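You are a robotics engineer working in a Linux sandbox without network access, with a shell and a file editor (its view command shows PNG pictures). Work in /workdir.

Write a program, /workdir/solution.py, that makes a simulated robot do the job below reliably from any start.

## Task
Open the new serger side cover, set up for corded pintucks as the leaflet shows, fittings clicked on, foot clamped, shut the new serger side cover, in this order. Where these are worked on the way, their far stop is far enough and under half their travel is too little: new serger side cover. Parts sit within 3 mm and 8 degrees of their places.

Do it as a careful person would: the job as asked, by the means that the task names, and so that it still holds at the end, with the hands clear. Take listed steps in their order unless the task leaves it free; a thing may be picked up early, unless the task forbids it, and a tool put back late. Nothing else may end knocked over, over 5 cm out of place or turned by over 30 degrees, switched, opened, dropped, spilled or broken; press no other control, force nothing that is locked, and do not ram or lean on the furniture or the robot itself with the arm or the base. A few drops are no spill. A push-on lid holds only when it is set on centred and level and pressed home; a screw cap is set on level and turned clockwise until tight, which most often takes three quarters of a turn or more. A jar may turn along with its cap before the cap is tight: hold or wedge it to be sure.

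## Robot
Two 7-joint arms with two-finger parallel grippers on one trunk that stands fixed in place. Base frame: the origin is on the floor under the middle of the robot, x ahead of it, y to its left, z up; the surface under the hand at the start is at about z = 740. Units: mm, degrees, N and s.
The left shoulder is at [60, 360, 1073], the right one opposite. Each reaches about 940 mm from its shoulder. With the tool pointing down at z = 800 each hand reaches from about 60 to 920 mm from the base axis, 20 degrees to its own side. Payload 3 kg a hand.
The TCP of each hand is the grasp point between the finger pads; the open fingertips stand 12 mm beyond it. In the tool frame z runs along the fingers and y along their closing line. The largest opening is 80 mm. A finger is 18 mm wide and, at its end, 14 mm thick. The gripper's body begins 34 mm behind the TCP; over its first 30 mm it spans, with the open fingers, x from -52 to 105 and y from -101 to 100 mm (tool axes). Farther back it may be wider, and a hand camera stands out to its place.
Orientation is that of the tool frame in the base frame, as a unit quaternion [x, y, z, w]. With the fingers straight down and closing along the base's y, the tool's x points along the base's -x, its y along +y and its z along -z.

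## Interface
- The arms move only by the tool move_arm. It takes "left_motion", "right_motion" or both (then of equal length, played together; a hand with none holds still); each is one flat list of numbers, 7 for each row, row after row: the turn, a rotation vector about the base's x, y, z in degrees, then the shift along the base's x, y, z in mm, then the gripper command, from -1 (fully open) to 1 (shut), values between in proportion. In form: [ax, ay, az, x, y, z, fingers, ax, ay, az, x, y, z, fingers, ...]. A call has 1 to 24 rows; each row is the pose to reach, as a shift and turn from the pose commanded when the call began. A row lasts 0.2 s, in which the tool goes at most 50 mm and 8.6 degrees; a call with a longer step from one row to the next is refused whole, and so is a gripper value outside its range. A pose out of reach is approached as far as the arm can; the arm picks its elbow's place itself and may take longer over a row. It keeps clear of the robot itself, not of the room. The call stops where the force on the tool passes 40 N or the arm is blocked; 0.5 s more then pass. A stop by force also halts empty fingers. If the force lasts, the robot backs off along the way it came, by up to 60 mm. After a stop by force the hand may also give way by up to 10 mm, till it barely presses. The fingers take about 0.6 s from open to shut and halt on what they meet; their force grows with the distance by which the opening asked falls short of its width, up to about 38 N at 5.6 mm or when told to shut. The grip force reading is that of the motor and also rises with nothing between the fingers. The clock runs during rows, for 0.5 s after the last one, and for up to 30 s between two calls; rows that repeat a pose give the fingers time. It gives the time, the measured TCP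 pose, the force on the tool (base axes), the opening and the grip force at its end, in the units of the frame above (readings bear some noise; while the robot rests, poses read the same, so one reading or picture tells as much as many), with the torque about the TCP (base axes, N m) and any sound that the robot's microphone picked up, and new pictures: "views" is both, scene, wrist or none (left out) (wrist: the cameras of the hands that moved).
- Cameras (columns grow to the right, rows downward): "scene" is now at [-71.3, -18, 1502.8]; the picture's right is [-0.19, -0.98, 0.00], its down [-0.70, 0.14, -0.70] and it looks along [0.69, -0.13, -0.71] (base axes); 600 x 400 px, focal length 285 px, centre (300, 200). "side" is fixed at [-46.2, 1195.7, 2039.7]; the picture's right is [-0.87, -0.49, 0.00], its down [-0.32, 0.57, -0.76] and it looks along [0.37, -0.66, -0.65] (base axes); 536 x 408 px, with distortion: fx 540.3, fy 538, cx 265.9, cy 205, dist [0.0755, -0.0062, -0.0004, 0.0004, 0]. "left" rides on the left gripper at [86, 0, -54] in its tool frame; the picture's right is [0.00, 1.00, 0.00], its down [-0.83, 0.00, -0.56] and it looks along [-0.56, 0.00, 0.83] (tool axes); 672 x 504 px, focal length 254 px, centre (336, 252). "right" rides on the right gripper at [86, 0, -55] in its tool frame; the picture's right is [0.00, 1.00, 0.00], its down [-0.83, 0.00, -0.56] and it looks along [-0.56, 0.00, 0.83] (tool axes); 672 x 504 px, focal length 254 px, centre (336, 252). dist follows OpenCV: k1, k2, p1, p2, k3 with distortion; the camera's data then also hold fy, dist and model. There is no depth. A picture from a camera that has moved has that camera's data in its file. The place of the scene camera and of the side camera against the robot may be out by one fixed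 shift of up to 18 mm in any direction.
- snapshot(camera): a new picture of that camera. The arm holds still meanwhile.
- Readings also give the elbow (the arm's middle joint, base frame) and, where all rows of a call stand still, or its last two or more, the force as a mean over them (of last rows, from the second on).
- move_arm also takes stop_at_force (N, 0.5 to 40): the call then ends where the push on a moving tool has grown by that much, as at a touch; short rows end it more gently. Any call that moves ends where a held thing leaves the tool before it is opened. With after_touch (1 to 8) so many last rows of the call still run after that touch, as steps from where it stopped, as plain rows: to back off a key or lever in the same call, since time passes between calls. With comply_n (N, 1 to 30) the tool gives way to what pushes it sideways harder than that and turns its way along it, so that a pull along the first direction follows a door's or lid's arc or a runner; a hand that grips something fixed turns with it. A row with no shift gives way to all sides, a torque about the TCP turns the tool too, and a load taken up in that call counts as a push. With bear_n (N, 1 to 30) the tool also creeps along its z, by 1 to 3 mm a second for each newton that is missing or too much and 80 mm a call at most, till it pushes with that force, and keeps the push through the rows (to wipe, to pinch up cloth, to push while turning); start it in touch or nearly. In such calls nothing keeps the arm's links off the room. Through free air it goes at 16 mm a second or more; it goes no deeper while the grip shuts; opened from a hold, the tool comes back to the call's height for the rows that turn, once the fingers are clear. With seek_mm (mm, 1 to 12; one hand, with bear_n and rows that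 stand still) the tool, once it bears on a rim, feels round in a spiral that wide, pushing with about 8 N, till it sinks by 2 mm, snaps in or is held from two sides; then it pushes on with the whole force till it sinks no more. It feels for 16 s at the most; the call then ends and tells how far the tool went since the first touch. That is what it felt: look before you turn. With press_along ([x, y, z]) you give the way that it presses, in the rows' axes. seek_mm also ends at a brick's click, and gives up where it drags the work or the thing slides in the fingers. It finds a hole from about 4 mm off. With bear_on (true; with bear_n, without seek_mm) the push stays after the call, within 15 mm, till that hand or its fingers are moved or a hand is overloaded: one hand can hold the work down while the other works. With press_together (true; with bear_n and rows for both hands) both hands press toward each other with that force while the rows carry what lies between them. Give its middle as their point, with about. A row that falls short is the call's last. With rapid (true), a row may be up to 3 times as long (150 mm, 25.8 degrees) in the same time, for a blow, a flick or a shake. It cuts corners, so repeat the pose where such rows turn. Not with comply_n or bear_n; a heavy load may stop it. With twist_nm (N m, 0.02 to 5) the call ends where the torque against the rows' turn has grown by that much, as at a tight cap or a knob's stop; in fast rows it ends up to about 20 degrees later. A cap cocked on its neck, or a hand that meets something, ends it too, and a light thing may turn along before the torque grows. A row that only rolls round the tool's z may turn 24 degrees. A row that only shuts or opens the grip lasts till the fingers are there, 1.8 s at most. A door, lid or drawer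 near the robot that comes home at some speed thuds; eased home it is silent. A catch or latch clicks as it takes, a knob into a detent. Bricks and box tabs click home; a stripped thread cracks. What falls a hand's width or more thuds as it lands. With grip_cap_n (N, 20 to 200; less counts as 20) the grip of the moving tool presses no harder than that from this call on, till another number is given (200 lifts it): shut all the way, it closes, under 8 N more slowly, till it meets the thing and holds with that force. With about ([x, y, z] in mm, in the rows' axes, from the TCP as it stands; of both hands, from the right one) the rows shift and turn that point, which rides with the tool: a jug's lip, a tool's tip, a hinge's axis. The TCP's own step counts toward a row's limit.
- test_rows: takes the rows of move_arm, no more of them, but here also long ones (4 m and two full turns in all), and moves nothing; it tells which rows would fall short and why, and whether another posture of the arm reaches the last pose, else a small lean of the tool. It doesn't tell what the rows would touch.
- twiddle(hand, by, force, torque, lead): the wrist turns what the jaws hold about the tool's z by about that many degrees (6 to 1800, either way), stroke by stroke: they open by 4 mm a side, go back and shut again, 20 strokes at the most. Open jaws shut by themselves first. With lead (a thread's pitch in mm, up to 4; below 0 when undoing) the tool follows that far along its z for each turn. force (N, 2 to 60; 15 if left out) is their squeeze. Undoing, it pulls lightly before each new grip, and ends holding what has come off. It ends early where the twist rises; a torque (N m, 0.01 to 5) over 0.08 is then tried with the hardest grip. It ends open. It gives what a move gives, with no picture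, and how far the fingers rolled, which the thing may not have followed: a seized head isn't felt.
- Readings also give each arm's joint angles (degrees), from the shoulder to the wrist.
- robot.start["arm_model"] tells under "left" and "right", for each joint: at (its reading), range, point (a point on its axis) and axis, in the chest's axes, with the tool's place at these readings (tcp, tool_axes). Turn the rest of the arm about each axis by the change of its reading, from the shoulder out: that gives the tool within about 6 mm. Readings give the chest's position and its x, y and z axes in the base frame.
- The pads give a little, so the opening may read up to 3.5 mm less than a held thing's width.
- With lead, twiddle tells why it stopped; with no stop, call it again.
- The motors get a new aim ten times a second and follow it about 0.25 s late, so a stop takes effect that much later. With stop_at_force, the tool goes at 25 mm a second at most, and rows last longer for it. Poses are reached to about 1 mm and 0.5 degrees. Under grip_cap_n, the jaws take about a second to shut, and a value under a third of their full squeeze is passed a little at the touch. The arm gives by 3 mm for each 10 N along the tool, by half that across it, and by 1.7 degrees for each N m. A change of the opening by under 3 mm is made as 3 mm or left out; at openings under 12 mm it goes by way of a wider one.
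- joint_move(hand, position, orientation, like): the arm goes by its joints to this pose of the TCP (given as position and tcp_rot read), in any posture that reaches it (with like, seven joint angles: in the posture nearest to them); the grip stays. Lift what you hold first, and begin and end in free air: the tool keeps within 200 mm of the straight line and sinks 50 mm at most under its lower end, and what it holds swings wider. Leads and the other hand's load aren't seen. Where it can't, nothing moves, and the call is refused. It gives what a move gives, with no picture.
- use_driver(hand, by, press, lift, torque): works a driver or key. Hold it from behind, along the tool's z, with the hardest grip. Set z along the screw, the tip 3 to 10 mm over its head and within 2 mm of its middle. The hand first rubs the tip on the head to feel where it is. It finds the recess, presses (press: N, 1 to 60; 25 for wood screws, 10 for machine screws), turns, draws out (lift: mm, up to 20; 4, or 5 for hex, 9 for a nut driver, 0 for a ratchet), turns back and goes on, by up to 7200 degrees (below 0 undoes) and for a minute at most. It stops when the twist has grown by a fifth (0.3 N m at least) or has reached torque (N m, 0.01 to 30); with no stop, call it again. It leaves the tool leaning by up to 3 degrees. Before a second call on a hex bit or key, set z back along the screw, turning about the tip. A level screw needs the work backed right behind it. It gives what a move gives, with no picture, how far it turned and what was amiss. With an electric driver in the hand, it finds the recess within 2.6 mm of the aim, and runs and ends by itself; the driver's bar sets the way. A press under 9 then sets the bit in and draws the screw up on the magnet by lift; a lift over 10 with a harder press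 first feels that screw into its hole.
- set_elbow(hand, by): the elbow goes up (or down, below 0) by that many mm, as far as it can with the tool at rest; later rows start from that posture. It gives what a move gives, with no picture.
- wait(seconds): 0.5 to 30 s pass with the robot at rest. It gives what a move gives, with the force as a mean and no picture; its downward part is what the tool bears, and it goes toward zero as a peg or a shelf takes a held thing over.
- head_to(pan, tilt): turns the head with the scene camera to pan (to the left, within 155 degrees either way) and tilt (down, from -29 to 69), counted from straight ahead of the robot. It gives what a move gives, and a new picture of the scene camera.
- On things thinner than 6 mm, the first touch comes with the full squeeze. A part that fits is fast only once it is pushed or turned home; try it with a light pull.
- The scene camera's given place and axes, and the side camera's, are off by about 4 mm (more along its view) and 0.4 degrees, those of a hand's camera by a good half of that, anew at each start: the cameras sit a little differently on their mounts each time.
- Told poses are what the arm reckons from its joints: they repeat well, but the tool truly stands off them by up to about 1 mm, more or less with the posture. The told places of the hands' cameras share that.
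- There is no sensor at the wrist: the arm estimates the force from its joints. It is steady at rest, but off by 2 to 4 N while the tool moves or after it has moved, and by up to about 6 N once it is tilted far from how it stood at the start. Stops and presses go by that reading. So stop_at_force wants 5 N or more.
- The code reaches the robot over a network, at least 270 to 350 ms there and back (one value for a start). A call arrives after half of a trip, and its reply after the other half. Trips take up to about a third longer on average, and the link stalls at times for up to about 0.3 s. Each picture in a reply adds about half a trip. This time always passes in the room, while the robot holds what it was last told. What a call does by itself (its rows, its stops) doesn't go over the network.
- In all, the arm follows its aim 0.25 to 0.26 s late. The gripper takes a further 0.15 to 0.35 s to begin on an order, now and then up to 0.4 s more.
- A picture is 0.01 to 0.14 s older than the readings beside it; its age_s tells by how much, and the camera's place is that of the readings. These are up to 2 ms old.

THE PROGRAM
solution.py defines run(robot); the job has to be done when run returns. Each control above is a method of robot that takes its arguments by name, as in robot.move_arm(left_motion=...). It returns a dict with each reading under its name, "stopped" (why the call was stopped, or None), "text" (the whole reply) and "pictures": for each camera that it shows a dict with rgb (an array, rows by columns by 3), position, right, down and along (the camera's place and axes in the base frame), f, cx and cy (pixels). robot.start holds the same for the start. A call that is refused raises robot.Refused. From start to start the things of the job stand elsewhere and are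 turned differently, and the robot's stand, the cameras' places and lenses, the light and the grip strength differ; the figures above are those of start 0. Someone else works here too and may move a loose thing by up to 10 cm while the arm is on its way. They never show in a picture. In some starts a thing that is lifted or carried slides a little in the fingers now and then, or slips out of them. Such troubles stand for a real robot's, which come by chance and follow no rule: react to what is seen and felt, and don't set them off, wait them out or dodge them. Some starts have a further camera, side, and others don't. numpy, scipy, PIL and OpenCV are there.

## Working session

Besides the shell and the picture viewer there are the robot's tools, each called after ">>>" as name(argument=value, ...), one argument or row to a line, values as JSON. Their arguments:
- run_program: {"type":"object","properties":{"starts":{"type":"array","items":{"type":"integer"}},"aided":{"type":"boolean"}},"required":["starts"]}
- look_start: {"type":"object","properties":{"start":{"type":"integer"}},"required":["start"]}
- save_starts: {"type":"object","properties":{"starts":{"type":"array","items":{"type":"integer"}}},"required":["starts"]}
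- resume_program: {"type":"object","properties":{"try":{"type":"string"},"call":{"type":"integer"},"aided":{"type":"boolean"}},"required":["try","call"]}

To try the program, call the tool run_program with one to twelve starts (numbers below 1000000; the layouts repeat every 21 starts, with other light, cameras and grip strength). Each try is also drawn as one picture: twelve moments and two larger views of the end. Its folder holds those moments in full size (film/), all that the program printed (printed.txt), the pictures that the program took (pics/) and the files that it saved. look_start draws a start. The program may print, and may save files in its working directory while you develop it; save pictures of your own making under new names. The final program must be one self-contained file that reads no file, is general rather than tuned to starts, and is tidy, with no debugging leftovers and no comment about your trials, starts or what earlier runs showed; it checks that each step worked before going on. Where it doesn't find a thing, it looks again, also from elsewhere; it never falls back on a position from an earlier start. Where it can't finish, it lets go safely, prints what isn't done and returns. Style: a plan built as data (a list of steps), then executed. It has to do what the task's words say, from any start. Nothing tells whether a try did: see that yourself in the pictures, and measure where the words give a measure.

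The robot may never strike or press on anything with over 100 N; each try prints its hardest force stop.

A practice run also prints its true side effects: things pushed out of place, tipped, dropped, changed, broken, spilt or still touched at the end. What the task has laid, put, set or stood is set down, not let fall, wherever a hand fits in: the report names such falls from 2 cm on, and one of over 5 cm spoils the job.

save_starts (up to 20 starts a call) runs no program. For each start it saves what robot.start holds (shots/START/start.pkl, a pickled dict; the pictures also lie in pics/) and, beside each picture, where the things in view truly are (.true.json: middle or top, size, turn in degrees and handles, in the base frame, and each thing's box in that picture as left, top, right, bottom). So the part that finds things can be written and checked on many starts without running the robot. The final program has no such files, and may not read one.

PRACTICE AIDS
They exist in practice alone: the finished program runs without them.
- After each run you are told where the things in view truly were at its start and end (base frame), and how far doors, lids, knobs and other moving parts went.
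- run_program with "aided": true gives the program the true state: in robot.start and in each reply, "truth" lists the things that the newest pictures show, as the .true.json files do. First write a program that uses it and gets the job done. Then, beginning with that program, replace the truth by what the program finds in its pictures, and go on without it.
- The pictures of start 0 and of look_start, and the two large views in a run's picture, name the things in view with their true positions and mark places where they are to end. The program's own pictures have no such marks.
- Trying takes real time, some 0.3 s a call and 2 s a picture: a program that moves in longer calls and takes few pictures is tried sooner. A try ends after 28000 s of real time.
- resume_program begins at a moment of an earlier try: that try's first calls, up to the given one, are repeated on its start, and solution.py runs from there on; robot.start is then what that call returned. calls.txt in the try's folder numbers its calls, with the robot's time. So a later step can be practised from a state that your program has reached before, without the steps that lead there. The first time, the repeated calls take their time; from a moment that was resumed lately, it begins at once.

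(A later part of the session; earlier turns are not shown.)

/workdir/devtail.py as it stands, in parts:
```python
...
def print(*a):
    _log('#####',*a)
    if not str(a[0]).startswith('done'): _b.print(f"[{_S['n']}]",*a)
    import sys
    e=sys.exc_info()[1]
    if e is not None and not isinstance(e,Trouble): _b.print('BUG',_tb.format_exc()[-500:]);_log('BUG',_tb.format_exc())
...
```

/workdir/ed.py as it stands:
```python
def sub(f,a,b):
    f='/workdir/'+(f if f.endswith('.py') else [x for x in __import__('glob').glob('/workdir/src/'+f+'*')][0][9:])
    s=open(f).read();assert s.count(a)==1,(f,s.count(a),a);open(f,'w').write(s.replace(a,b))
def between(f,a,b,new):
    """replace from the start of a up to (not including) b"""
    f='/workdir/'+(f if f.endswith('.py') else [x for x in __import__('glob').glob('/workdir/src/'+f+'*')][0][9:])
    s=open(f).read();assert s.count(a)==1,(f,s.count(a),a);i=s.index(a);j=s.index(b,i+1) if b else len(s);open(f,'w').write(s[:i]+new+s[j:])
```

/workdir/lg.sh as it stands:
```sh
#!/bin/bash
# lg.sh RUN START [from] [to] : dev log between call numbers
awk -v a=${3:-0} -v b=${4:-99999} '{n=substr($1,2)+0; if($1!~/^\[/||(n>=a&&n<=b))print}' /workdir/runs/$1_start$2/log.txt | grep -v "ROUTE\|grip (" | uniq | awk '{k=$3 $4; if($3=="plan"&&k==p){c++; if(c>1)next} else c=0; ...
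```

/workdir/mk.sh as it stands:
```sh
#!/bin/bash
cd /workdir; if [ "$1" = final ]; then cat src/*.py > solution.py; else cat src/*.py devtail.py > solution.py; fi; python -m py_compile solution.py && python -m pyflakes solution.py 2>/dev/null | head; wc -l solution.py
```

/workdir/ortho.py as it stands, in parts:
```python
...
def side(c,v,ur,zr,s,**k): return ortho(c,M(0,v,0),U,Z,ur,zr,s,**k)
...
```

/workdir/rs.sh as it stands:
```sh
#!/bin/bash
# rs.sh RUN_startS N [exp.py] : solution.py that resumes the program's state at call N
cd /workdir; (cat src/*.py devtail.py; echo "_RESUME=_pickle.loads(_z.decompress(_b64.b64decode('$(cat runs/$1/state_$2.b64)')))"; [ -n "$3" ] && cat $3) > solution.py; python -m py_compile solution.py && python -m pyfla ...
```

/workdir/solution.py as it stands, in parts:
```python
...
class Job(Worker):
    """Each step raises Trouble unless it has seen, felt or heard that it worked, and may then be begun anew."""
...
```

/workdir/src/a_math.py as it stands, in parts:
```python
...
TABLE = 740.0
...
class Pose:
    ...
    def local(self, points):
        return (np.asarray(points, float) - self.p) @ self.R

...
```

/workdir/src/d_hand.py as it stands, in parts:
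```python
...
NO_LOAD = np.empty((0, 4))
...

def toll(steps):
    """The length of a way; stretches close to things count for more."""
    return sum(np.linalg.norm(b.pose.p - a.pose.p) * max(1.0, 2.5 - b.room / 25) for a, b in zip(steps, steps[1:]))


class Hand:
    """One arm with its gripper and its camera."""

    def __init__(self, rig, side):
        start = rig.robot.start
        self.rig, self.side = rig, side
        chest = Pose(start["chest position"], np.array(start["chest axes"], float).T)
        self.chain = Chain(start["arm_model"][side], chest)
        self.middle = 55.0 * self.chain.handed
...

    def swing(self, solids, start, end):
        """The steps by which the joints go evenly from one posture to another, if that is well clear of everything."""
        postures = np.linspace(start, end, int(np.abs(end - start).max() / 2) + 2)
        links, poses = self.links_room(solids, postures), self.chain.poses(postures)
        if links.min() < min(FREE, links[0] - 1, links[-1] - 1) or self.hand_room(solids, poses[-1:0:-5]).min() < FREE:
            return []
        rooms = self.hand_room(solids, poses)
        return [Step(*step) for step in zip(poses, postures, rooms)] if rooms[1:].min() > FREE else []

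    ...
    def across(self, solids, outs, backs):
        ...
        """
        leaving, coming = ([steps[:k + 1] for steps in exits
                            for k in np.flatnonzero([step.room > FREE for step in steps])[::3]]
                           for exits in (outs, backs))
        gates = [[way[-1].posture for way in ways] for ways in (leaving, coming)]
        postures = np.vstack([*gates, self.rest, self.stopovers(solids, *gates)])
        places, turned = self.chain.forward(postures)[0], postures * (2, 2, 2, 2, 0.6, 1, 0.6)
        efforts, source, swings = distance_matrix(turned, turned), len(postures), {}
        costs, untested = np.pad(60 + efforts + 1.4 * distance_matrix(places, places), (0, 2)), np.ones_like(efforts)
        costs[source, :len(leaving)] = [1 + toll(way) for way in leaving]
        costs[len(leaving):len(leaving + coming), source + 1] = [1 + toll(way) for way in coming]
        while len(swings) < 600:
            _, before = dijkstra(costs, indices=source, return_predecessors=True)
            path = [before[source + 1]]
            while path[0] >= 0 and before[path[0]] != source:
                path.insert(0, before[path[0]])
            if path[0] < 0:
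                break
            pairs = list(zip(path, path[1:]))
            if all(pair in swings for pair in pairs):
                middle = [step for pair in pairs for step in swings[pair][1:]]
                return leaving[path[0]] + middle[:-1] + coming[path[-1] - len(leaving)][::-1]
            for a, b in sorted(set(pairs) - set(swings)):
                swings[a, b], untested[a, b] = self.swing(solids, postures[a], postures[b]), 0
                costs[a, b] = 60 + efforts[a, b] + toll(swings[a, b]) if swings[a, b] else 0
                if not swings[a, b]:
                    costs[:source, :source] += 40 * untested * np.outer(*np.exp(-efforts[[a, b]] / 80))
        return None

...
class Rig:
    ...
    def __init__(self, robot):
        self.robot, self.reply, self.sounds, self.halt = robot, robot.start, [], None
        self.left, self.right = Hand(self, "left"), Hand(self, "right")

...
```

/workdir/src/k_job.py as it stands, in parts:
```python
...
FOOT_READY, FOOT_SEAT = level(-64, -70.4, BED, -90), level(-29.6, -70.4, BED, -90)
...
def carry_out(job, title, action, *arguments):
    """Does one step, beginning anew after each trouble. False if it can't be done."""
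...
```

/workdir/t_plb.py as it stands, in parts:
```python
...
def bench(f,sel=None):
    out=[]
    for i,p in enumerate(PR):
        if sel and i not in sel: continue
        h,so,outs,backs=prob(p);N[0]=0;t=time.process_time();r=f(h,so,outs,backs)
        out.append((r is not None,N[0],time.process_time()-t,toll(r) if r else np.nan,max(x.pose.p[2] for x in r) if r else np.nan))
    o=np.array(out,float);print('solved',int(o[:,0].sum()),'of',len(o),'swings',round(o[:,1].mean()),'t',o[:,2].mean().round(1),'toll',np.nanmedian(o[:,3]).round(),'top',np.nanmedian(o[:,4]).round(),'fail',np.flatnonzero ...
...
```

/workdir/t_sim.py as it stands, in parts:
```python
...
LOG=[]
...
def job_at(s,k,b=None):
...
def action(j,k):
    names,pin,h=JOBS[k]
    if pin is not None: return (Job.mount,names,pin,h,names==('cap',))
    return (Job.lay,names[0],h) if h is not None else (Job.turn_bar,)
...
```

>>> resume_program(
  try="054_start134",
  call=546,
  aided=true,
)

```text
start 134: the program ran to its end; ended at 1895 s after 407 calls; force stops 0; side effects: none; picture: runs/055_start134/film.png
truly, at the start (base frame, mm): new serger side cover middle [429.0, 81.0, 809.0], turned to -0.0 degrees (shut 0.0, open 55.0); corded tuck foot middle [547.0, 354.0, 764.0], turned -54.0 degrees; cone holder middle [483.0, -253.0, 762.0], turned -81.0 degrees; serger cone middle [715.0, -273.0, 796.0], turned -107.0 degrees; cone holder middle [582.0, -369.0, 762.0], turned -78.0 degrees; serger cone middle [683.0, -437.0, 796.0], turned -125.0 degrees; cone holder middle [574.0, -490.0, 762.0], turned -100.0 degrees; serger cone middle [618.0, -278.0, 796.0], turned -65.0 degrees; cord reel middle [483.0, -172.0, 758.0], turned -74.0 degrees; pintuck guide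 middle [580.0, 315.0, 763.0], turned -54.0 degrees; reel cap middle [340.0, -354.0, 746.0], turned -93.0 degrees; thread bar middle [934.0, -252.0, 840.0], turned -154.0 degrees; new serger hem selector middle [521.0, -132.0, 964.0], slid to -0.0 (shut 0.0, open 14.0); new serger stitch length dial middle [572.0, -183.0, 962.0], turned to 90.0 degrees (shut 0.0, open 180.0); new serger presser foot lever middle [441.0, 148.0, 912.0], turned to 0.0 degrees (shut 0.0, open 50.0); new serger speed slider middle [476.0, 0.0, 959.0], slid to 0.0 (shut 0.0, open 20.0)
truly, at the end (base frame, mm): new serger side cover middle [411.0, 129.0, 806.0], turned to 55.0 degrees (shut 0.0, open 55.0); corded tuck foot middle [464.0, 43.0, 859.0], turned -71.0 degrees; cone holder middle [676.0, -2.0, 971.0], turned -77.0 degrees; serger cone middle [676.0, -3.0, 1009.0], turned -172.0 degrees; cone holder middle [721.0, -144.0, 971.0], turned -129.0 degrees; serger cone middle [700.0, -72.0, 1009.0], turned -105.0 degrees; cone holder middle [700.0, -70.0, 971.0], turned 85.0 degrees; serger cone middle [722.0, -145.0, 1009.0], turned -30.0 degrees; cord reel middle [636.0, -180.0, 967.0], turned -3.0 degrees; pintuck guide middle [421.0, 32.0, 856.0], turned -72.0 degrees; reel cap middle [635.0, -180.0, 991.0], turned -17.0 degrees; thread bar middle [621.0, -86.0, 1199.0], turned -40.0 degrees; new serger presser foot lever middle [446.0, 150.0, 900.0], turned to 50.0 degrees (shut 0.0, open 50.0); new serger stitch length dial middle [572.0, -183.0, 962.0], turned to 90.0 degrees (shut 0.0, open 180.0); new serger hem selector middle [521.0, -132.0, 964.0], slid to -0.0 (shut 0.0, open 14.0)
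truly, parts that move: new serger side cover turns from 0 (shut) to 55 (open) degrees: -0 at the start, -0 to 55 on the way, 55 at the end; new serger hem selector slides from 0 (shut) to 14 (open) mm: -0 at the start, -0 to -0 on the way, -0 at the end; new serger stitch length dial turns from 0 (shut) to 180 (open) degrees: 90 at the start, 90 to 90 on the way, 90 at the end; new serger presser foot lever turns from 0 (shut) to 50 (open) degrees: 0 at the start, 0 to 50 on the way, 50 at the end; new serger speed slider slides from 0 (shut) to 20 (open) mm: 0 at the start, 0 to 0 on the way, 0 at the end; new serger presser bar slides from 0 (shut) to 7 (open) mm: 0 at the start, 0 to 6.5 on the way, 6.5 at the end; new serger needle bar slides from 0 (shut) to 14 (open) mm: -0 at the start, -0 to -0 on the way, -0 at the end; new serger threading door turns from 0 (shut) to 85 (open) degrees: -0 at the start, -0 to -0 on the way, -0 at the end
[546] trouble: a: the right hand finds no way back
[583] trouble: a: the thread bar hasn't snapped in
[615] trouble: a: the thread bar hasn't snapped in
[647] trouble: a: the thread bar hasn't snapped in
[679] trouble: a: the thread bar hasn't snapped in
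[737] trouble: a: the thread bar hasn't snapped in
[769] trouble: a: the thread bar hasn't snapped in
[801] trouble: a: the thread bar hasn't snapped in
[833] trouble: a: the thread bar hasn't snapped in
[863] trouble: a: the thread bar hasn't snapped in
[895] trouble: a: the thread bar hasn't snapped in
[951] trouble: a: the thread bar hasn't snapped in
[953] not done: a; z; b; shut the side cover; take the hands clear
calls 953 cpu 29
```

```bash
cd /workdir && W=170 N=60 ./lg.sh 055 134 546 620
```

```text
[546 t1130] ##### done: click the bar home
[546 t1130]   plan right [-259.8, -512.6, 1250.0] az 0 tilt 0 None 8.2s [22.0, -9.0, 0.0, 116.0, -6.0, 21.0, -173.0]
[546 t1130] ##### trouble: a: the right hand finds no way back
[546 t1130]   plan right [-259.8, -512.6, 1250.0] az 0 tilt 0 (103, np.int64(103)) 2.1s [22.0, -9.0, 0.0, 116.0, -6.0, 21.0, -173.0]
[552 t1153]   look right [22.8, -224.3, 1398.9] az 10 tilt 30 gap 80.0
[555 t1159]   look right [73.2, -371.8, 1362.9] az -80 tilt -30 gap 80.0
[555 t1159]   measure spot bar True [97.2, -278.8, 1108.6] yaw 89.6 lean 0 by [-0.2, 0.0, 0.1] [0.89, 0.94]
[555 t1159]   move bar right tilt 90 -90 az 46 -61 room 6 6 [0.0, 0.0, 0.0] mast [98.0, -278.8, 1109.0] yaw 120.0 lean 0 offset 0.0 [0.0, 0.0, 0.0] 0s
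[563 t1176]   look right [23.5, -427.1, 1323.1] az 133 tilt 27 gap 25.8
[566 t1180]   look right [59.4, -385.1, 1282.9] az 119 tilt 41 gap 25.8
[566 t1180]   measure approach bar True [97.2, -278.8, 1108.6] yaw 89.6 lean 0 by [0.0, 0.0, 0.0] [0.64]
[566 t1180]   measure approach bar True [97.2, -278.8, 1108.6] yaw 89.6 lean 0 by [0.0, 0.0, 0.0] [0.64, 0.64]
[568 t1185]   touch short 0.8 [94.2, -342.6, 1282.9]
[570 t1189]   call move_arm right [94.7, -343.0, 1298.5] F [-3.5, -1.0, -0.4] gap 8.0 ['heard: pop']  
[572 t1195]   touch short 1.6 [127.3, -335.5, 1284.4]
[580 t1212]   look right [2.2, -230.2, 1398.4] az 10 tilt 30 gap 80.0
[583 t1217]   look right [52.5, -377.4, 1363.6] az -80 tilt -30 gap 80.0
[583 t1217]   measure spot bar True [97.2, -278.4, 1110.0] yaw 120.5 lean 0 by [-0.1, 0.3, 1.4] [0.85, 0.74]
[583 t1217] ##### trouble: a: the thread bar hasn't snapped in
[592 t1237]   call move_arm right [93.6, -279.6, 1302.4] F [0.4, -2.0, -0.5] gap 0.0 [] stopped in row 11 (right hand): the forc 
[593 t1239]   call move_arm right [93.6, -279.3, 1302.3] F [0.6, -2.2, 0.1] gap 0.0 [] stopped in row 7 (right hand): the force 
[593 t1239]   touch short 5.7 [93.6, -279.3, 1302.3]
[604 t1254]   press False [89.0, -278.6, 1301.0]
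[612 t1270]   look right [2.2, -230.5, 1400.4] az 10 tilt 30 gap 80.0
[615 t1274]   look right [52.4, -377.0, 1365.8] az -80 tilt -30 gap 80.0
[615 t1274]   measure spot bar True [96.5, -278.4, 1108.2] yaw 121.2 lean 0 by [-0.6, -0.3, -1.8] [0.83, 0.76]
[615 t1274] ##### trouble: a: the thread bar hasn't snapped in
```

```bash
cd /workdir && ./rs.sh 055_start134 583 && cat >> solution.py <<'E'
PLAN=[("a",Job.turn_bar),("b",Job.click_bar)]+PLAN[-2:]
TRIES=3
E
```

```text
146652 solution.py
```

>>> resume_program(
  try="055_start134",
  call=583,
  aided=true,
)

```text
start 134: the program ran to its end; ended at 1417 s after 100 calls; force stops 0; side effects: none; picture: runs/056_start134/film.png
truly, at the start (base frame, mm): new serger side cover middle [429.0, 81.0, 809.0], turned to -0.0 degrees (shut 0.0, open 55.0); corded tuck foot middle [547.0, 354.0, 764.0], turned -54.0 degrees; cone holder middle [483.0, -253.0, 762.0], turned -81.0 degrees; serger cone middle [715.0, -273.0, 796.0], turned -107.0 degrees; cone holder middle [582.0, -369.0, 762.0], turned -78.0 degrees; serger cone middle [683.0, -437.0, 796.0], turned -125.0 degrees; cone holder middle [574.0, -490.0, 762.0], turned -100.0 degrees; serger cone middle [618.0, -278.0, 796.0], turned -65.0 degrees; cord reel middle [483.0, -172.0, 758.0], turned -74.0 degrees; pintuck guide middle [580.0, 315.0, 763.0], turned -54.0 degrees; reel cap middle [340.0, -354.0, 746.0], turned -93.0 degrees; thread bar middle [934.0, -252.0, 840.0], turned -154.0 degrees; new serger hem selector middle [521.0, -132.0, 964.0], slid to -0.0 (shut 0.0, open 14.0); new serger stitch length dial middle [572.0, -183.0, 962.0], turned to 90.0 degrees (shut 0.0, open 180.0); new serger presser foot lever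 middle [441.0, 148.0, 912.0], turned to 0.0 degrees (shut 0.0, open 50.0); new serger speed slider middle [476.0, 0.0, 959.0], slid to 0.0 (shut 0.0, open 20.0)
truly, at the end (base frame, mm): new serger side cover middle [429.0, 81.0, 809.0], turned to 0.0 degrees (shut 0.0, open 55.0); corded tuck foot middle [464.0, 43.0, 859.0], turned -71.0 degrees; cone holder middle [676.0, -2.0, 971.0], turned -77.0 degrees; serger cone middle [676.0, -3.0, 1009.0], turned -172.0 degrees; cone holder middle [721.0, -144.0, 971.0], turned -129.0 degrees; serger cone middle [700.0, -72.0, 1009.0], turned -105.0 degrees; cone holder middle [700.0, -70.0, 971.0], turned 85.0 degrees; serger cone middle [722.0, -145.0, 1009.0], turned -30.0 degrees; cord reel middle [636.0, -180.0, 967.0], turned -3.0 degrees; pintuck guide middle [421.0, 32.0, 856.0], turned -72.0 degrees; reel cap middle [635.0, -180.0, 991.0], turned -17.0 degrees; thread bar middle [636.0, -72.0, 1198.0], turned -70.0 degrees; new serger presser foot lever middle [446.0, 150.0, 900.0], turned to 50.0 degrees (shut 0.0, open 50.0); new serger stitch length dial middle [572.0, -183.0, 962.0], turned to 90.0 degrees (shut 0.0, open 180.0); new serger hem selector middle [521.0, -132.0, 964.0], slid to -0.0 (shut 0.0, open 14.0)
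truly, parts that move: new serger side cover turns from 0 (shut) to 55 (open) degrees: -0 at the start, -0 to 55 on the way, 0 at the end; new serger hem selector slides from 0 (shut) to 14 (open) mm: -0 at the start, -0 to -0 on the way, -0 at the end; new serger stitch length dial turns from 0 (shut) to 180 (open) degrees: 90 at the start, 90 to 90 on the way, 90 at the end; new serger presser foot lever turns from 0 (shut) to 50 (open) degrees: 0 at the start, 0 to 50 on the way, 50 at the end; new serger speed slider slides from 0 (shut) to 20 (open) mm: 0 at the start, 0 to 0 on the way, 0 at the end; new serger needle bar slides from 0 (shut) to 14 (open) mm: -0 at the start, -0 to -0 on the way, -0 at the end; new serger looper cover turns from 0 (shut) to 80 (open) degrees: 0 at the start, 0 to 0 on the way, 0 at the end
[608] trouble: a: the bar wasn't seen as expected
calls 683 cpu 8
```

```bash
cd /workdir && ./mk.sh && W=170 N=50 ./lg.sh 056 134 583 690
```

```text
2606 solution.py
[586 t1222]   look right [2.2, -230.2, 1400.2] az 10 tilt 30 gap 80.0
[589 t1227]   look right [52.2, -377.5, 1365.1] az -80 tilt -30 gap 80.0
[589 t1227]   measure spot bar True [97.1, -278.4, 1109.7] yaw 120.6 lean 0 by [-0.1, -0.0, -0.3] [0.87, 0.78]
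[589 t1227]   move bar right tilt 90 -90 az 47 -107 room 12 11 [0.0, 0.0, 0.0] mast [98.0, -278.8, 1109.0] yaw 90.0 lean 0 offset 0.0 [0.0, 0.0, 0.0] 0s
[596 t1243]   look right [57.6, -420.3, 1323.0] az 17 tilt 144 gap 26.4
[599 t1251]   look right [92.3, -377.4, 1283.6] az 17 tilt 144 gap 26.4
[599 t1251]   measure approach bar False [97.1, -278.4, 1109.7] yaw 120.6 lean 0 by [0.0, 0.0, 0.0] [0.62]
[605 t1264]   look right [2.1, -230.3, 1399.5] az 10 tilt 30 gap 79.6
[608 t1269]   look right [52.9, -377.5, 1365.0] az -80 tilt -30 gap 79.6
[608 t1269]   measure spot bar True [96.9, -278.4, 1110.0] yaw 120.7 lean 0 by [-0.2, -0.1, 0.3] [0.84, 0.77]
[608 t1269] ##### trouble: a: the bar wasn't seen as expected
[611 t1274]   look right [2.3, -230.5, 1400.2] az 10 tilt 30 gap 79.6
[614 t1278]   look right [52.1, -378.0, 1365.0] az -80 tilt -30 gap 79.6
[614 t1278]   measure spot bar True [96.8, -278.1, 1110.6] yaw 120.6 lean 0 by [-0.2, 0.3, 0.6] [0.86, 0.74]
[614 t1278]   move bar right tilt -90 -90 az 197 110 room 11 12 [0.0, 0.0, 0.0] mast [98.0, -278.8, 1109.0] yaw 90.0 lean 0 offset 0.0 [0.0, 0.0, 0.0] 0s
[621 t1294]   look right [-73.0, -201.3, 1325.9] az 201 tilt -100 gap 25.6
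[623 t1297]   look right [-19.1, -190.8, 1285.8] az 201 tilt -100 gap 25.6
[623 t1297]   measure approach bar True [96.8, -278.1, 1110.6] yaw 120.6 lean 0 by [0.0, 0.0, 0.0] [0.48]
[623 t1297]   measure approach bar True [96.8, -278.1, 1110.6] yaw 120.6 lean 0 by [0.0, 0.0, 0.0] [0.54, 0.48]
[626 t1303]   touch short 0.4 [35.1, -181.3, 1286.0]
[630 t1310]   touch short 0.5 [93.3, -163.8, 1285.8]
[638 t1325]   look right [22.5, -224.5, 1401.0] az 10 tilt 30 gap 80.0
[641 t1330]   look right [72.5, -371.6, 1365.9] az -80 tilt -30 gap 80.0
[641 t1330]   measure spot bar True [96.8, -279.1, 1110.3] yaw 90.0 lean 0 by [0.3, -0.9, -0.2] [0.86, 0.95]
[641 t1330] ##### done: a
[650 t1350]   call move_arm right [93.8, -279.9, 1302.3] F [0.8, -2.3, -1.6] gap 0.0 [] stopped in row 11 (right hand): the forc 
[651 t1353]   call move_arm right [92.8, -279.4, 1302.4] F [-0.1, -1.9, -0.1] gap 0.0 [] stopped in row 7 (right hand): the force 
[651 t1353]   touch short 5.5 [92.8, -279.4, 1302.4]
[656 t1360]   call move_arm right [91.0, -278.6, 1301.2] F [-0.5, -2.0, 16.2] gap 0.0 ['heard: snap']  
[657 t1361]   press True [91.1, -278.1, 1301.4]
[665 t1376]   look right [23.0, -224.9, 1400.4] az 10 tilt 30 gap 80.0
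[668 t1381]   look right [73.0, -372.6, 1365.0] az -80 tilt -30 gap 80.0
[668 t1381]   measure spot bar True [96.9, -278.9, 1109.1] yaw 89.9 lean 0 by [0.0, 0.2, -1.2] [0.88, 0.96]
[668 t1381] ##### done: b
[674 t1396]   touch short 0.5 [-29.8, 81.4, 797.3]
[678 t1406]   call move_arm left [-29.6, 15.3, 837.2] F [1.7, -0.8, 7.8] gap 39.9 ['heard: click']  
[680 t1410] ##### done: shut the side cover
[683 t1417] ##### done: take the hands clear
```

```bash
cd /workdir && export OMP_NUM_THREADS=1 && cat t_slips.py | head -30; python t_slips.py 43 | cut -c1-170; python - <<'E'
import glob,re,collections,numpy as np
d=collections.defaultdict(list)
for f in glob.glob('/workdir/runs/054*/log.txt')+glob.glob('/workdir/runs/052*/log.txt'):
    part=None
    for l in open(f):
        m=re.match(r'\[(\d+) t(\d+)\]\s+HOLD (\w+)',l)
        if m: part=m[3];t0=int(m[2]);first=True
        m=re.match(r'\[(\d+) t(\d+)\]\s+carried (\d+) top (\d+)',l)
        if m and first: d[part].append((int(m[4]),int(m[2])-t0));first=False
for k,v in d.items(): v=np.array(v);print(k,len(v),np.percentile(v[:,0],[0,25,50,75,100]),np.percentile(v[:,1],[0,50,100]))
E
```

```text
import glob,re,sys
tot={};sl={}
for d in sorted(glob.glob('runs/0[45]*_start*')):
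    r=d[5:8]
    if r in('042','046','048','049','050') or int(r)<int(sys.argv[1]): continue
    try: L=open(d+'/log.txt').read().splitlines()
    except: continue
    hold=None
    for i,l in enumerate(L):
        m=re.match(r'\[(\d+) t(\d+)\]\s+HOLD (.*) ([\d.]+)$',l)
        if m: hold=(m[3].replace('orange ','').replace('yellow ','').replace('blue ','').rstrip(' 123'),int(m[2]),m[4],m[3]);tot[hold[0]]=tot.get(hold[0],0)+1
        if 'trouble' in l and 'slipped out' in l and hold:
            t=int(re.match(r'\[(\d+) t(\d+)\]',l)[2]);pos=re.findall(r'\[[-\d., ]+\]',L[i-1][12:])
            nxt=next((x for x in L[i:] if re.search(r'(find|measure spot) '+hold[3]+' True',x)),'')
            fin='not done' not in L[-1] and not any('not done' in x for x in L[-4:])
            sl[hold[0]]=sl.get(hold[0],0)+1
            print(d[5:],hold[0],hold[2],f'{t-hold[1]}s',pos[:1],'->',nxt[nxt.find('True')+5:][:42],'OK' if fin else 'FAIL')
print(tot,sl)
044_start14 cone 40.4 7s ['[548.0, -360.0, 1168.0]'] -> [-215.1, -501.2, 740.0] yaw -20.1 lean 0 b OK
044_start16 cone 40.9 6s ['[744.0, -196.0, 1118.0]'] -> [200.4, -395.1, 769.1] yaw 173.8 lean 98 1 FAIL
045_start26 cone 40.3 2s ['[612.0, -272.0, 894.0]'] -> [4.7, -418.7, 740.0] yaw -20.0 lean 0 by [ OK
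045_start38 holder 25.4 3s ['[610.0, -592.0, 914.0]'] -> [-192.1, -523.9, 740.0] yaw -20.0 lean 0 b OK
047_start42 cone 40.2 2s ['[761.0, -444.0, 886.0]'] -> [52.9, -564.9, 740.0] yaw -20.0 lean 0 by  OK
047_start44 cap 19.5 4s ['[440.0, -235.0, 916.0]'] -> [-273.8, -296.9, 751.9] yaw 160.7 lean 177 FAIL
047_start49 guide 9.0 8s ['[447.0, 97.0, 1029.0]'] -> [-58.9, 65.4, 747.0] yaw 157.4 lean 95 8.6 FAIL
047_start49 guide 9.0 7s ['[483.0, -174.0, 914.0]'] -> [-136.2, -187.5, 750.7] yaw -120.0 lean 14 FAIL
047_start53 cone 40.5 7s ['[673.0, -239.0, 1165.0]'] -> [-25.9, -446.9, 768.7] yaw 114.6 lean 95 3 OK
051_start44 holder 28.1 4s ['[630.0, -379.0, 924.0]'] -> [-5.0, -444.9, 764.8] yaw 27.9 lean 106 3. OK
051_start51 reel 40.3 2s ['[510.0, -172.0, 863.0]'] -> [-123.5, -315.7, 740.0] yaw -20.0 lean 0 b FAIL
051_start54 reel 40.1 7s ['[470.0, -254.0, 1024.0]'] ->  FAIL
052_start120 cone 40.0 41s ['[745.0, -12.0, 1151.0]'] -> [100.3, -251.1, 977.0] yaw -82.6 lean 95 1 FAIL
052_start123 cap 19.1 4s ['[486.0, -274.0, 917.0]'] -> [-261.5, -399.2, 751.8] yaw 162.5 lean 180 OK
052_start126 foot 17.6 14s ['[419.0, 53.0, 905.0]'] -> [-87.0, 28.6, 740.0] yaw -106.2 lean 0 by  FAIL
053_start121 foot 17.6 16s ['[374.0, 140.0, 881.0]'] -> [-75.9, 49.1, 740.0] yaw -89.9 lean 0 2.9s OK
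053_start121 guide 11.2 7s ['[464.0, 393.0, 804.0]'] -> [69.7, 332.2, 746.3] yaw -141.0 lean 97 6. OK
053_start126 guide 10.6 7s ['[393.0, 160.0, 814.0]'] -> [-56.7, 134.2, 746.4] yaw -107.5 lean 96 6 OK
053_start126 guide 10.9 10s ['[393.0, 218.0, 882.0]'] -> [-83.5, 204.9, 746.3] yaw -32.0 lean 96 6. OK
054_start129 foot 18.0 10s ['[442.0, 171.0, 1053.0]'] ->  FAIL
054_start130 foot 17.8 9s ['[377.0, 146.0, 926.0]'] -> [-70.1, 100.2, 748.2] yaw 55.8 lean 180 0. OK
054_start130 reel 41.0 3s ['[500.0, -296.0, 924.0]'] -> [-158.2, -352.1, 761.4] yaw -94.5 lean 90  OK
054_start130 reel 40.3 1s ['[443.0, -369.0, 813.0]'] -> [-130.5, -347.1, 761.2] yaw 61.7 lean 90 2 OK
054_start131 reel 40.0 1s ['[456.0, -191.0, 817.0]'] -> [-106.1, -285.2, 740.0] yaw -20.3 lean 0 b OK
054_start132 cone 40.1 2s ['[794.0, -600.0, 900.0]'] -> [65.8, -632.0, 740.0] yaw -19.9 lean 0 by  OK
054_start145 cone 39.9 4s ['[558.0, -472.0, 989.0]'] -> [-10.4, -475.1, 740.0] yaw -20.1 lean 0 by OK
{'foot': 80, 'guide': 135, 'holder': 162, 'cone': 159, 'reel': 53, 'cap': 51, 'bar': 47} {'cone': 8, 'holder': 2, 'cap': 2, 'guide': 5, 'reel': 5, 'foot': 4}
foot 27 [ 921.  1038.  1076.  1113.5 1271. ] [ 9. 16. 32.]
guide 22 [ 934.  1094.  1099.5 1112.  1156. ] [13. 16. 28.]
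holder 68 [ 932.  1107.  1152.5 1199.  1334. ] [ 8.  13.5 29. ]
yellow 23 [ 995.  1177.5 1196.  1219.5 1330. ] [ 8. 11. 21.]
orange 20 [1180.   1199.75 1249.   1274.   1310.  ] [10. 11. 20.]
blue 21 [ 985. 1118. 1131. 1156. 1304.] [ 6. 11. 15.]
reel 21 [1064. 1070. 1083. 1099. 1191.] [10. 13. 15.]
cap 20 [ 934. 1048. 1048. 1057. 1074.] [ 8. 10. 14.]
bar 20 [1338. 1338. 1340. 1348. 1464.] [ 6.  11.5 29. ]
```

```bash
cd /workdir && cat t_sim.py | head -90; W=200 N=16 ./lg.sh 054 129 30 56; W=200 N=22 ./lg.sh 054 133 30 100 | grep "move\|carried"
```

```text
"""kinematic Monte Carlo of fallen parts: t_sim.py seed0 seed1 [names]"""
from t_choose import *
import built
LOG=[]
def play(h,poses,**k):
    for P in sweep([h.aim,*poses],25,8)[1:]:
        r=h.chain.follow([P],h.joints)
        if not len(r): h.rig.halt='out of reach';h.aim=h.pose;LOG.append('REACH');return False
        h.joints=r[0,0];h.pose=h.aim=P
    h.rig.halt=None
    if h.opening>0: h.gap=h.opening
    return True
def hop(h,s): h.joints=s.posture;h.pose=h.aim=s.pose;return True
def close_on(w,h,what,gap,*a): h.opening=0;h.gap=gap
def touch(h,goal,*a): h.go(goal);return 0.0
Hand.play,Hand.hop,Hand.look,Hand.touch,Hand.press=play,hop,lambda h:None,touch,lambda h:True
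Worker.close_on=close_on;Worker.review=lambda w,v:v;Bench.measure=lambda *a,**k:True;Hold.check=lambda h:None
Worker.inspect=lambda w,p:None;Worker.search=lambda w:None
Worker.set_down=lambda w,goal,*a:(w.hold.hand.go(goal),0.0)[1]
_nl=Chooser.next_leg
def nl(c,parts,T):
    leg=_nl(c,parts,T);LOG.append(('ASIDE' if leg.part not in parts else '')+told(leg)+('' if leg.leave.spot in T else '@'+leg.leave.spot.ground[0][0]+'u'*(not leg.leave.place.upright)));return leg
Chooser.next_leg=nl
def job_at(s,k,b=None):
    j=Job(Fake(s));b=j.bench=bench_of(s);j.parts=b.parts;j.first_views=[1]
    for h in (j.left,j.right): h.pose=h.aim=h.home;h.joints=h.rest
    for i,(names,pin,h) in enumerate(JOBS[:k]):
        p=b.parts[names[i-2] if names==H else names[0]];p.pose=targets(b,names,pin,h)[0].poses[0];p.loose=i<2
    if k>=2:
        b.cover=55
        for n,q in (('foot',FOOT_SEAT),('guide',GUIDE_SEAT)): b.parts[n].pose=b.serger@q;b.parts[n].loose=False
    return j
def fall(j,k,rng):
    b=j.bench;names,pin,h=JOBS[k];p=b.parts[names[k-2] if names==H else names[0]];kind=p.kind
    a,c=p.middle(),targets(b,names,pin,h)[0].poses[0].p;solids=b.solids(p.name,'table')
    R=np.eye(3) if rng.random()<0.4 and kind is not BAR else kind.falls[rng.integers(len(kind.falls)) if rng.random()<0.5 else 0]
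    aim=a+(c-a)*np.clip(rng.uniform(-0.2,1),0,1)
    for t in range(500):
        q=(aim+rng.normal(0,55+t/3,3))*(1,1,0);z=b.floor_at(q+1200*Z)
        if z>TABLE and (rng.random()<0.6 or b.floor_at(q+1200*Z+(15,15,0))!=z or b.floor_at(q+1200*Z-(15,15,0))!=z or kind is BAR): continue
        pose=kind.resting(turn(Z,rng.uniform(0,360))@R,q+z*Z)
        if q[0]>b.serger.p[0]-150 and clearance(solids,carried(kind.balls,pose.shifted(1.5*Z)))>0.5: break
    p.pose=pose;return p
def action(j,k):
    names,pin,h=JOBS[k]
    if pin is not None: return (Job.mount,names,pin,h,names==('cap',))
    return (Job.lay,names[0],h) if h is not None else (Job.turn_bar,)
def case(seed,ks=None):
    rng=np.random.default_rng(seed);s=int(rng.integers(21));k=int(rng.choice(ks or range(11)));j=job_at(s,k);p=fall(j,k,rng)
    if JOBS[k][0]==H:
        for n in H:
            if n!=p.name: j.parts[n].loose=False
    return j,s,k,p
if __name__=='__main__':
    built.TRIES=3;built.print=lambda t:t.startswith('trouble') and LOG.append('{'+t.split(': ')[-1][:34]+'}')
    ks=[int(x) for x in sys.argv[2].split(',')] if sys.argv[2:] and sys.argv[2]!='-' else None
    for seed in eval(sys.argv[1]):
        j,s,k,p=case(seed,ks);LOG.clear();t=time.time();F=j.bench.serger
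        head=f"{seed} s{s} {p.name} {np.round(F.local(p.middle())).astype(int).tolist()} L{math.degrees(math.acos(p.pose.R[2,2])):.0f}"
        ok=built.carry_out(j,'',*action(j,k))
        print('ok  ' if ok else 'FAIL',head,' '.join(x for i,x in enumerate(LOG) if x not in LOG[:i] or x[0]!='{'),f'{time.time()-t:.0f}s',flush=True)
[30 t52]   look right [700.0, -500.3, 1200.4] az 105 tilt -8 gap 79.9
[30 t52]   serger ([467.6, 120.2, 0.0], 19.97)
[30 t52]   find guide True [24.1, 104.3, 756.0] yaw -141.2 lean 0 13.7s
[30 t52]   find foot True [61.4, 139.1, 760.0] yaw -141.0 lean 0 3.9s
[30 t52]   find reel True [-69.2, -310.2, 740.0] yaw -20.0 lean 0 1.0s
[30 t52]   find cap True [-176.0, -457.5, 740.0] yaw -20.0 lean 0 0.6s
[30 t52]   find bar True [180.9, -498.0, 750.0] yaw 11.7 lean 1 16.8s
[30 t52]   find holder 1 True [-114.1, -404.2, 740.0] yaw -20.0 lean 0 1.4s
[30 t52]   find holder 2 True [-83.8, -501.9, 740.0] yaw -20.0 lean 0 1.3s
[30 t52]   find holder 3 True [-231.9, -570.3, 740.0] yaw -20.0 lean 0 1.2s
[30 t52]   find orange cone True [-9.4, -535.2, 740.0] yaw -20.0 lean 0 0.5s
[30 t52]   find yellow cone True [72.6, -581.4, 740.0] yaw -20.0 lean 0 0.6s
[30 t52]   find blue cone True [12.8, -404.3, 740.0] yaw -20.0 lean 0 0.5s
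[30 t52] ##### done: look the table over
[32 t86]   plan left [91.5, 121.8, 841.0] az -10 tilt 0 None 0.0s [-14.0, -39.0, 7.0, 128.0, 5.0, 91.0, -8.0]
[35 t91]   look left [70.3, 105.7, 840.6] az -55 tilt -0 gap 79.9
[39 t100]   move foot left tilt 35 35 az 0 20 room 9 7 [0.0, 0.0, 45.0] bed [-64.0, -70.4, 855.0] yaw -90.0 lean 0 offset 0.0 [0.0, 0.0, 0.0] 0s
```

```bash
cd /workdir && export OMP_NUM_THREADS=1 && cat > t_low.py <<'E'
"""heights of loaded routes: t_low.py layouts ks"""
from t_sim import *
R=[]
_tr=Hand.take_route
def tr(h,s,r):
    if len(h.load): R.append((h,r))
    _tr(h,s,r)
Hand.take_route=tr
built.print=lambda t:t.startswith('trouble') and LOG.append('{'+t.split(': ')[-1][:34]+'}')
if __name__=='__main__':
  ks=eval(sys.argv[2]);tot={k:[] for k in ks}
  for s in eval(sys.argv[1]):
    line=[]
    for k in ks:
        j=job_at(s,k);R.clear();LOG.clear();t=time.time();F=j.bench.serger
        if k==1: j.parts['foot'].pose=F@FOOT_READY
        ok=built.carry_out(j,'',*action(j,k))
        for h,r in R:
            P=np.array([x.pose.p for x in r]);L=np.linalg.norm(np.diff(P,axis=0),axis=1)
            edge=(P[:,0]-(F.p[0]-165)).min()
            line.append(f"{k}{h.side[0]} top{P[:,2].max():.0f} len{L.sum():.0f} e{edge:.0f}");tot[k].append((P[:,2].max(),(P[1:,2]*L).sum()/L.sum(),L.sum(),edge))
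            if sys.argv[3:]: print(np.c_[F.local(P),[x.room for x in r]][::5].round().astype(int).tolist())
        line+=[x for x in LOG if x[0]=='{']+['FAIL']*(not ok)
    if len(ks)<4: print(s,' | '.join(line),flush=True)
    elif any('{' in x for x in line): print(s,[x for x in line if '{' in x or x=='FAIL'])
  for k,v in tot.items(): print(k,len(v),'top,mean z,len,edge',np.mean(v,0).round(),'max top',np.max(v,0)[0].round(),'min edge',np.min(v,0)[3].round())
E
python t_low.py "range(0,21,2)" "[0,1]"; python t_low.py "[3]" "[0,1]" v
```

```text
0 0l top954 len614 e-5 | 1l top1112 len841 e77
2 0l top1101 len772 e74 | 1l top1076 len797 e68
4 0l top1069 len1000 e61 | 1l top1112 len897 e76
6 0l top979 len550 e45 | 1l top1094 len705 e77
8 0l top1133 len900 e93 | 1l top1131 len909 e45
10 0l top989 len656 e47 | 1l top1112 len900 e77
12 0l top921 len481 e50 | 1l top1062 len741 e69
14 0l top1082 len777 e96 | 0l top931 len164 e102 | 1l top1133 len847 e69
16 0l top1111 len835 e93 | 1l top1156 len901 e45
18 0l top1057 len830 e11 | {out of reach} | 1l top1196 len1189 e-46
20 0l top1105 len872 e62 | 1l top1094 len738 e77
0 12 top,mean z,len,edge [1036.  955.  704.   61.] max top 1133.0 min edge -5.0
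1 11 top,mean z,len,edge [1116. 1011.  860.   58.] max top 1196.0 min edge -46.0
[[58, 144, 818, 40], [58, 144, 897, 40], [58, 144, 995, 40], [45, 131, 1030, 40], [22, 114, 1021, 40], [-2, 101, 1012, 40], [-24, 93, 1002, 39], [-45, 89, 992, 36], [-63, 88, 982, 34], [-77, 90, 972, 34], [-88, 92, 963, 37], [-96, 95, 955, 40], [-98, 85, 946, 37], [-97, 67, 936, 29], [-97, 51, 925, 26], [-95, 35, 914, 25], [-93, 19, 905, 24], [-91, 4, 898, 21], [-88, -12, 893, 19], [-86, -29, 891, 19], [-70, -70, 881, 6]]
[[23, 103, 819, 28], [8, 138, 820, 40], [-1, 162, 837, 40], [-8, 173, 863, 40], [-17, 172, 894, 40], [-15, 148, 901, 40], [-16, 124, 903, 40], [-22, 104, 905, 40], [-33, 89, 908, 33], [-49, 80, 911, 27], [-68, 76, 915, 31], [-90, 78, 919, 40], [-115, 86, 924, 40], [-142, 99, 931, 40], [-142, 34, 924, 40], [-137, -27, 913, 40], [-126, -84, 897, 24]]
3 0l top1035 len598 e40 | 1l top931 len571 e-2
0 1 top,mean z,len,edge [1035.  948.  598.   40.] max top 1035.0 min edge 40.0
1 1 top,mean z,len,edge [931. 896. 571.  -2.] max top 931.0 min edge -2.0
```

```bash
cd /workdir && export OMP_NUM_THREADS=1 && rm -rf /tmp/src_056 && cp -r src /tmp/src_056 && (python t_low.py "range(0,21,2)" "list(range(2,11))" > /tmp/low_before.txt; cat /tmp/low_before.txt) && cat > e_tmp.py <<'E'
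from ed import *
between('d_','def toll(steps):','class Hand:','')
sub('d_','''    def swing(self, solids, start, end):''','''    def hazard(self, places):
        """What a length of way counts at places: with a load, more where it is high up or near the table's edge."""
        above, beyond = places[..., 2] - TABLE - 100, self.rig.edge + 80 - places[..., 0]
        return 1 + (np.maximum(above, 0) / 60 + np.maximum(beyond, 0) / 10) * (self.load is not NO_LOAD)

    def toll(self, steps):
        """The length of a way; stretches close to things count for more."""
        places, rooms = np.array([step.pose.p for step in steps]), np.array([step.room for step in steps])
        return np.linalg.norm(np.diff(places, axis=0), axis=1) @ (self.hazard(places) + np.maximum(1.5 - rooms / 25, 0))[1:]

    def swing(self, solids, start, end):''')
sub('d_','''        costs, untested = np.pad(60 + efforts + 1.4 * distance_matrix(places, places), (0, 2)), np.ones_like(efforts)
        costs[source, :len(leaving)] = [1 + toll(way) for way in leaving]
        costs[len(leaving):len(leaving + coming), source + 1] = [1 + toll(way) for way in coming]
''','''        hazards = 0.4 + self.hazard((places[:, None] + places) / 2)
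        costs, untested = np.pad(60 + efforts + hazards * distance_matrix(places, places), (0, 2)), np.ones_like(efforts)
        costs[source, :len(leaving)] = [1 + self.toll(way) for way in leaving]
        costs[len(leaving):len(leaving + coming), source + 1] = [1 + self.toll(way) for way in coming]
''')
sub('d_','efforts[a, b] + toll(swings[a, b])','efforts[a, b] + self.toll(swings[a, b])')
sub('d_','''self.robot, self.reply, self.sounds, self.halt = robot, robot.start, [], None''','''self.robot, self.reply, self.sounds, self.halt, self.edge = robot, robot.start, [], None, 0.0''')
sub('t_sim.py','''j.parts=b.parts;j.first_views=[1]''','''j.parts=b.parts;j.first_views=[1];j.rig.edge=b.serger.p[0]-165''')
E
python e_tmp.py; time python t_low.py "range(0,21,2)" "[0,1]"
```

```text
Still running in the background as job /tmp/bash_jobs.1000/b476516ffce5 (pid 19032)./workdir/t_low.py:21: RuntimeWarning: invalid value encountered in scalar divide
  line.append(f"{k}{h.side[0]} top{P[:,2].max():.0f} len{L.sum():.0f} e{edge:.0f}");tot[k].append((P[:,2].max(),(P[1:,2]*L).sum()/L.sum(),L.sum(),edge))
```

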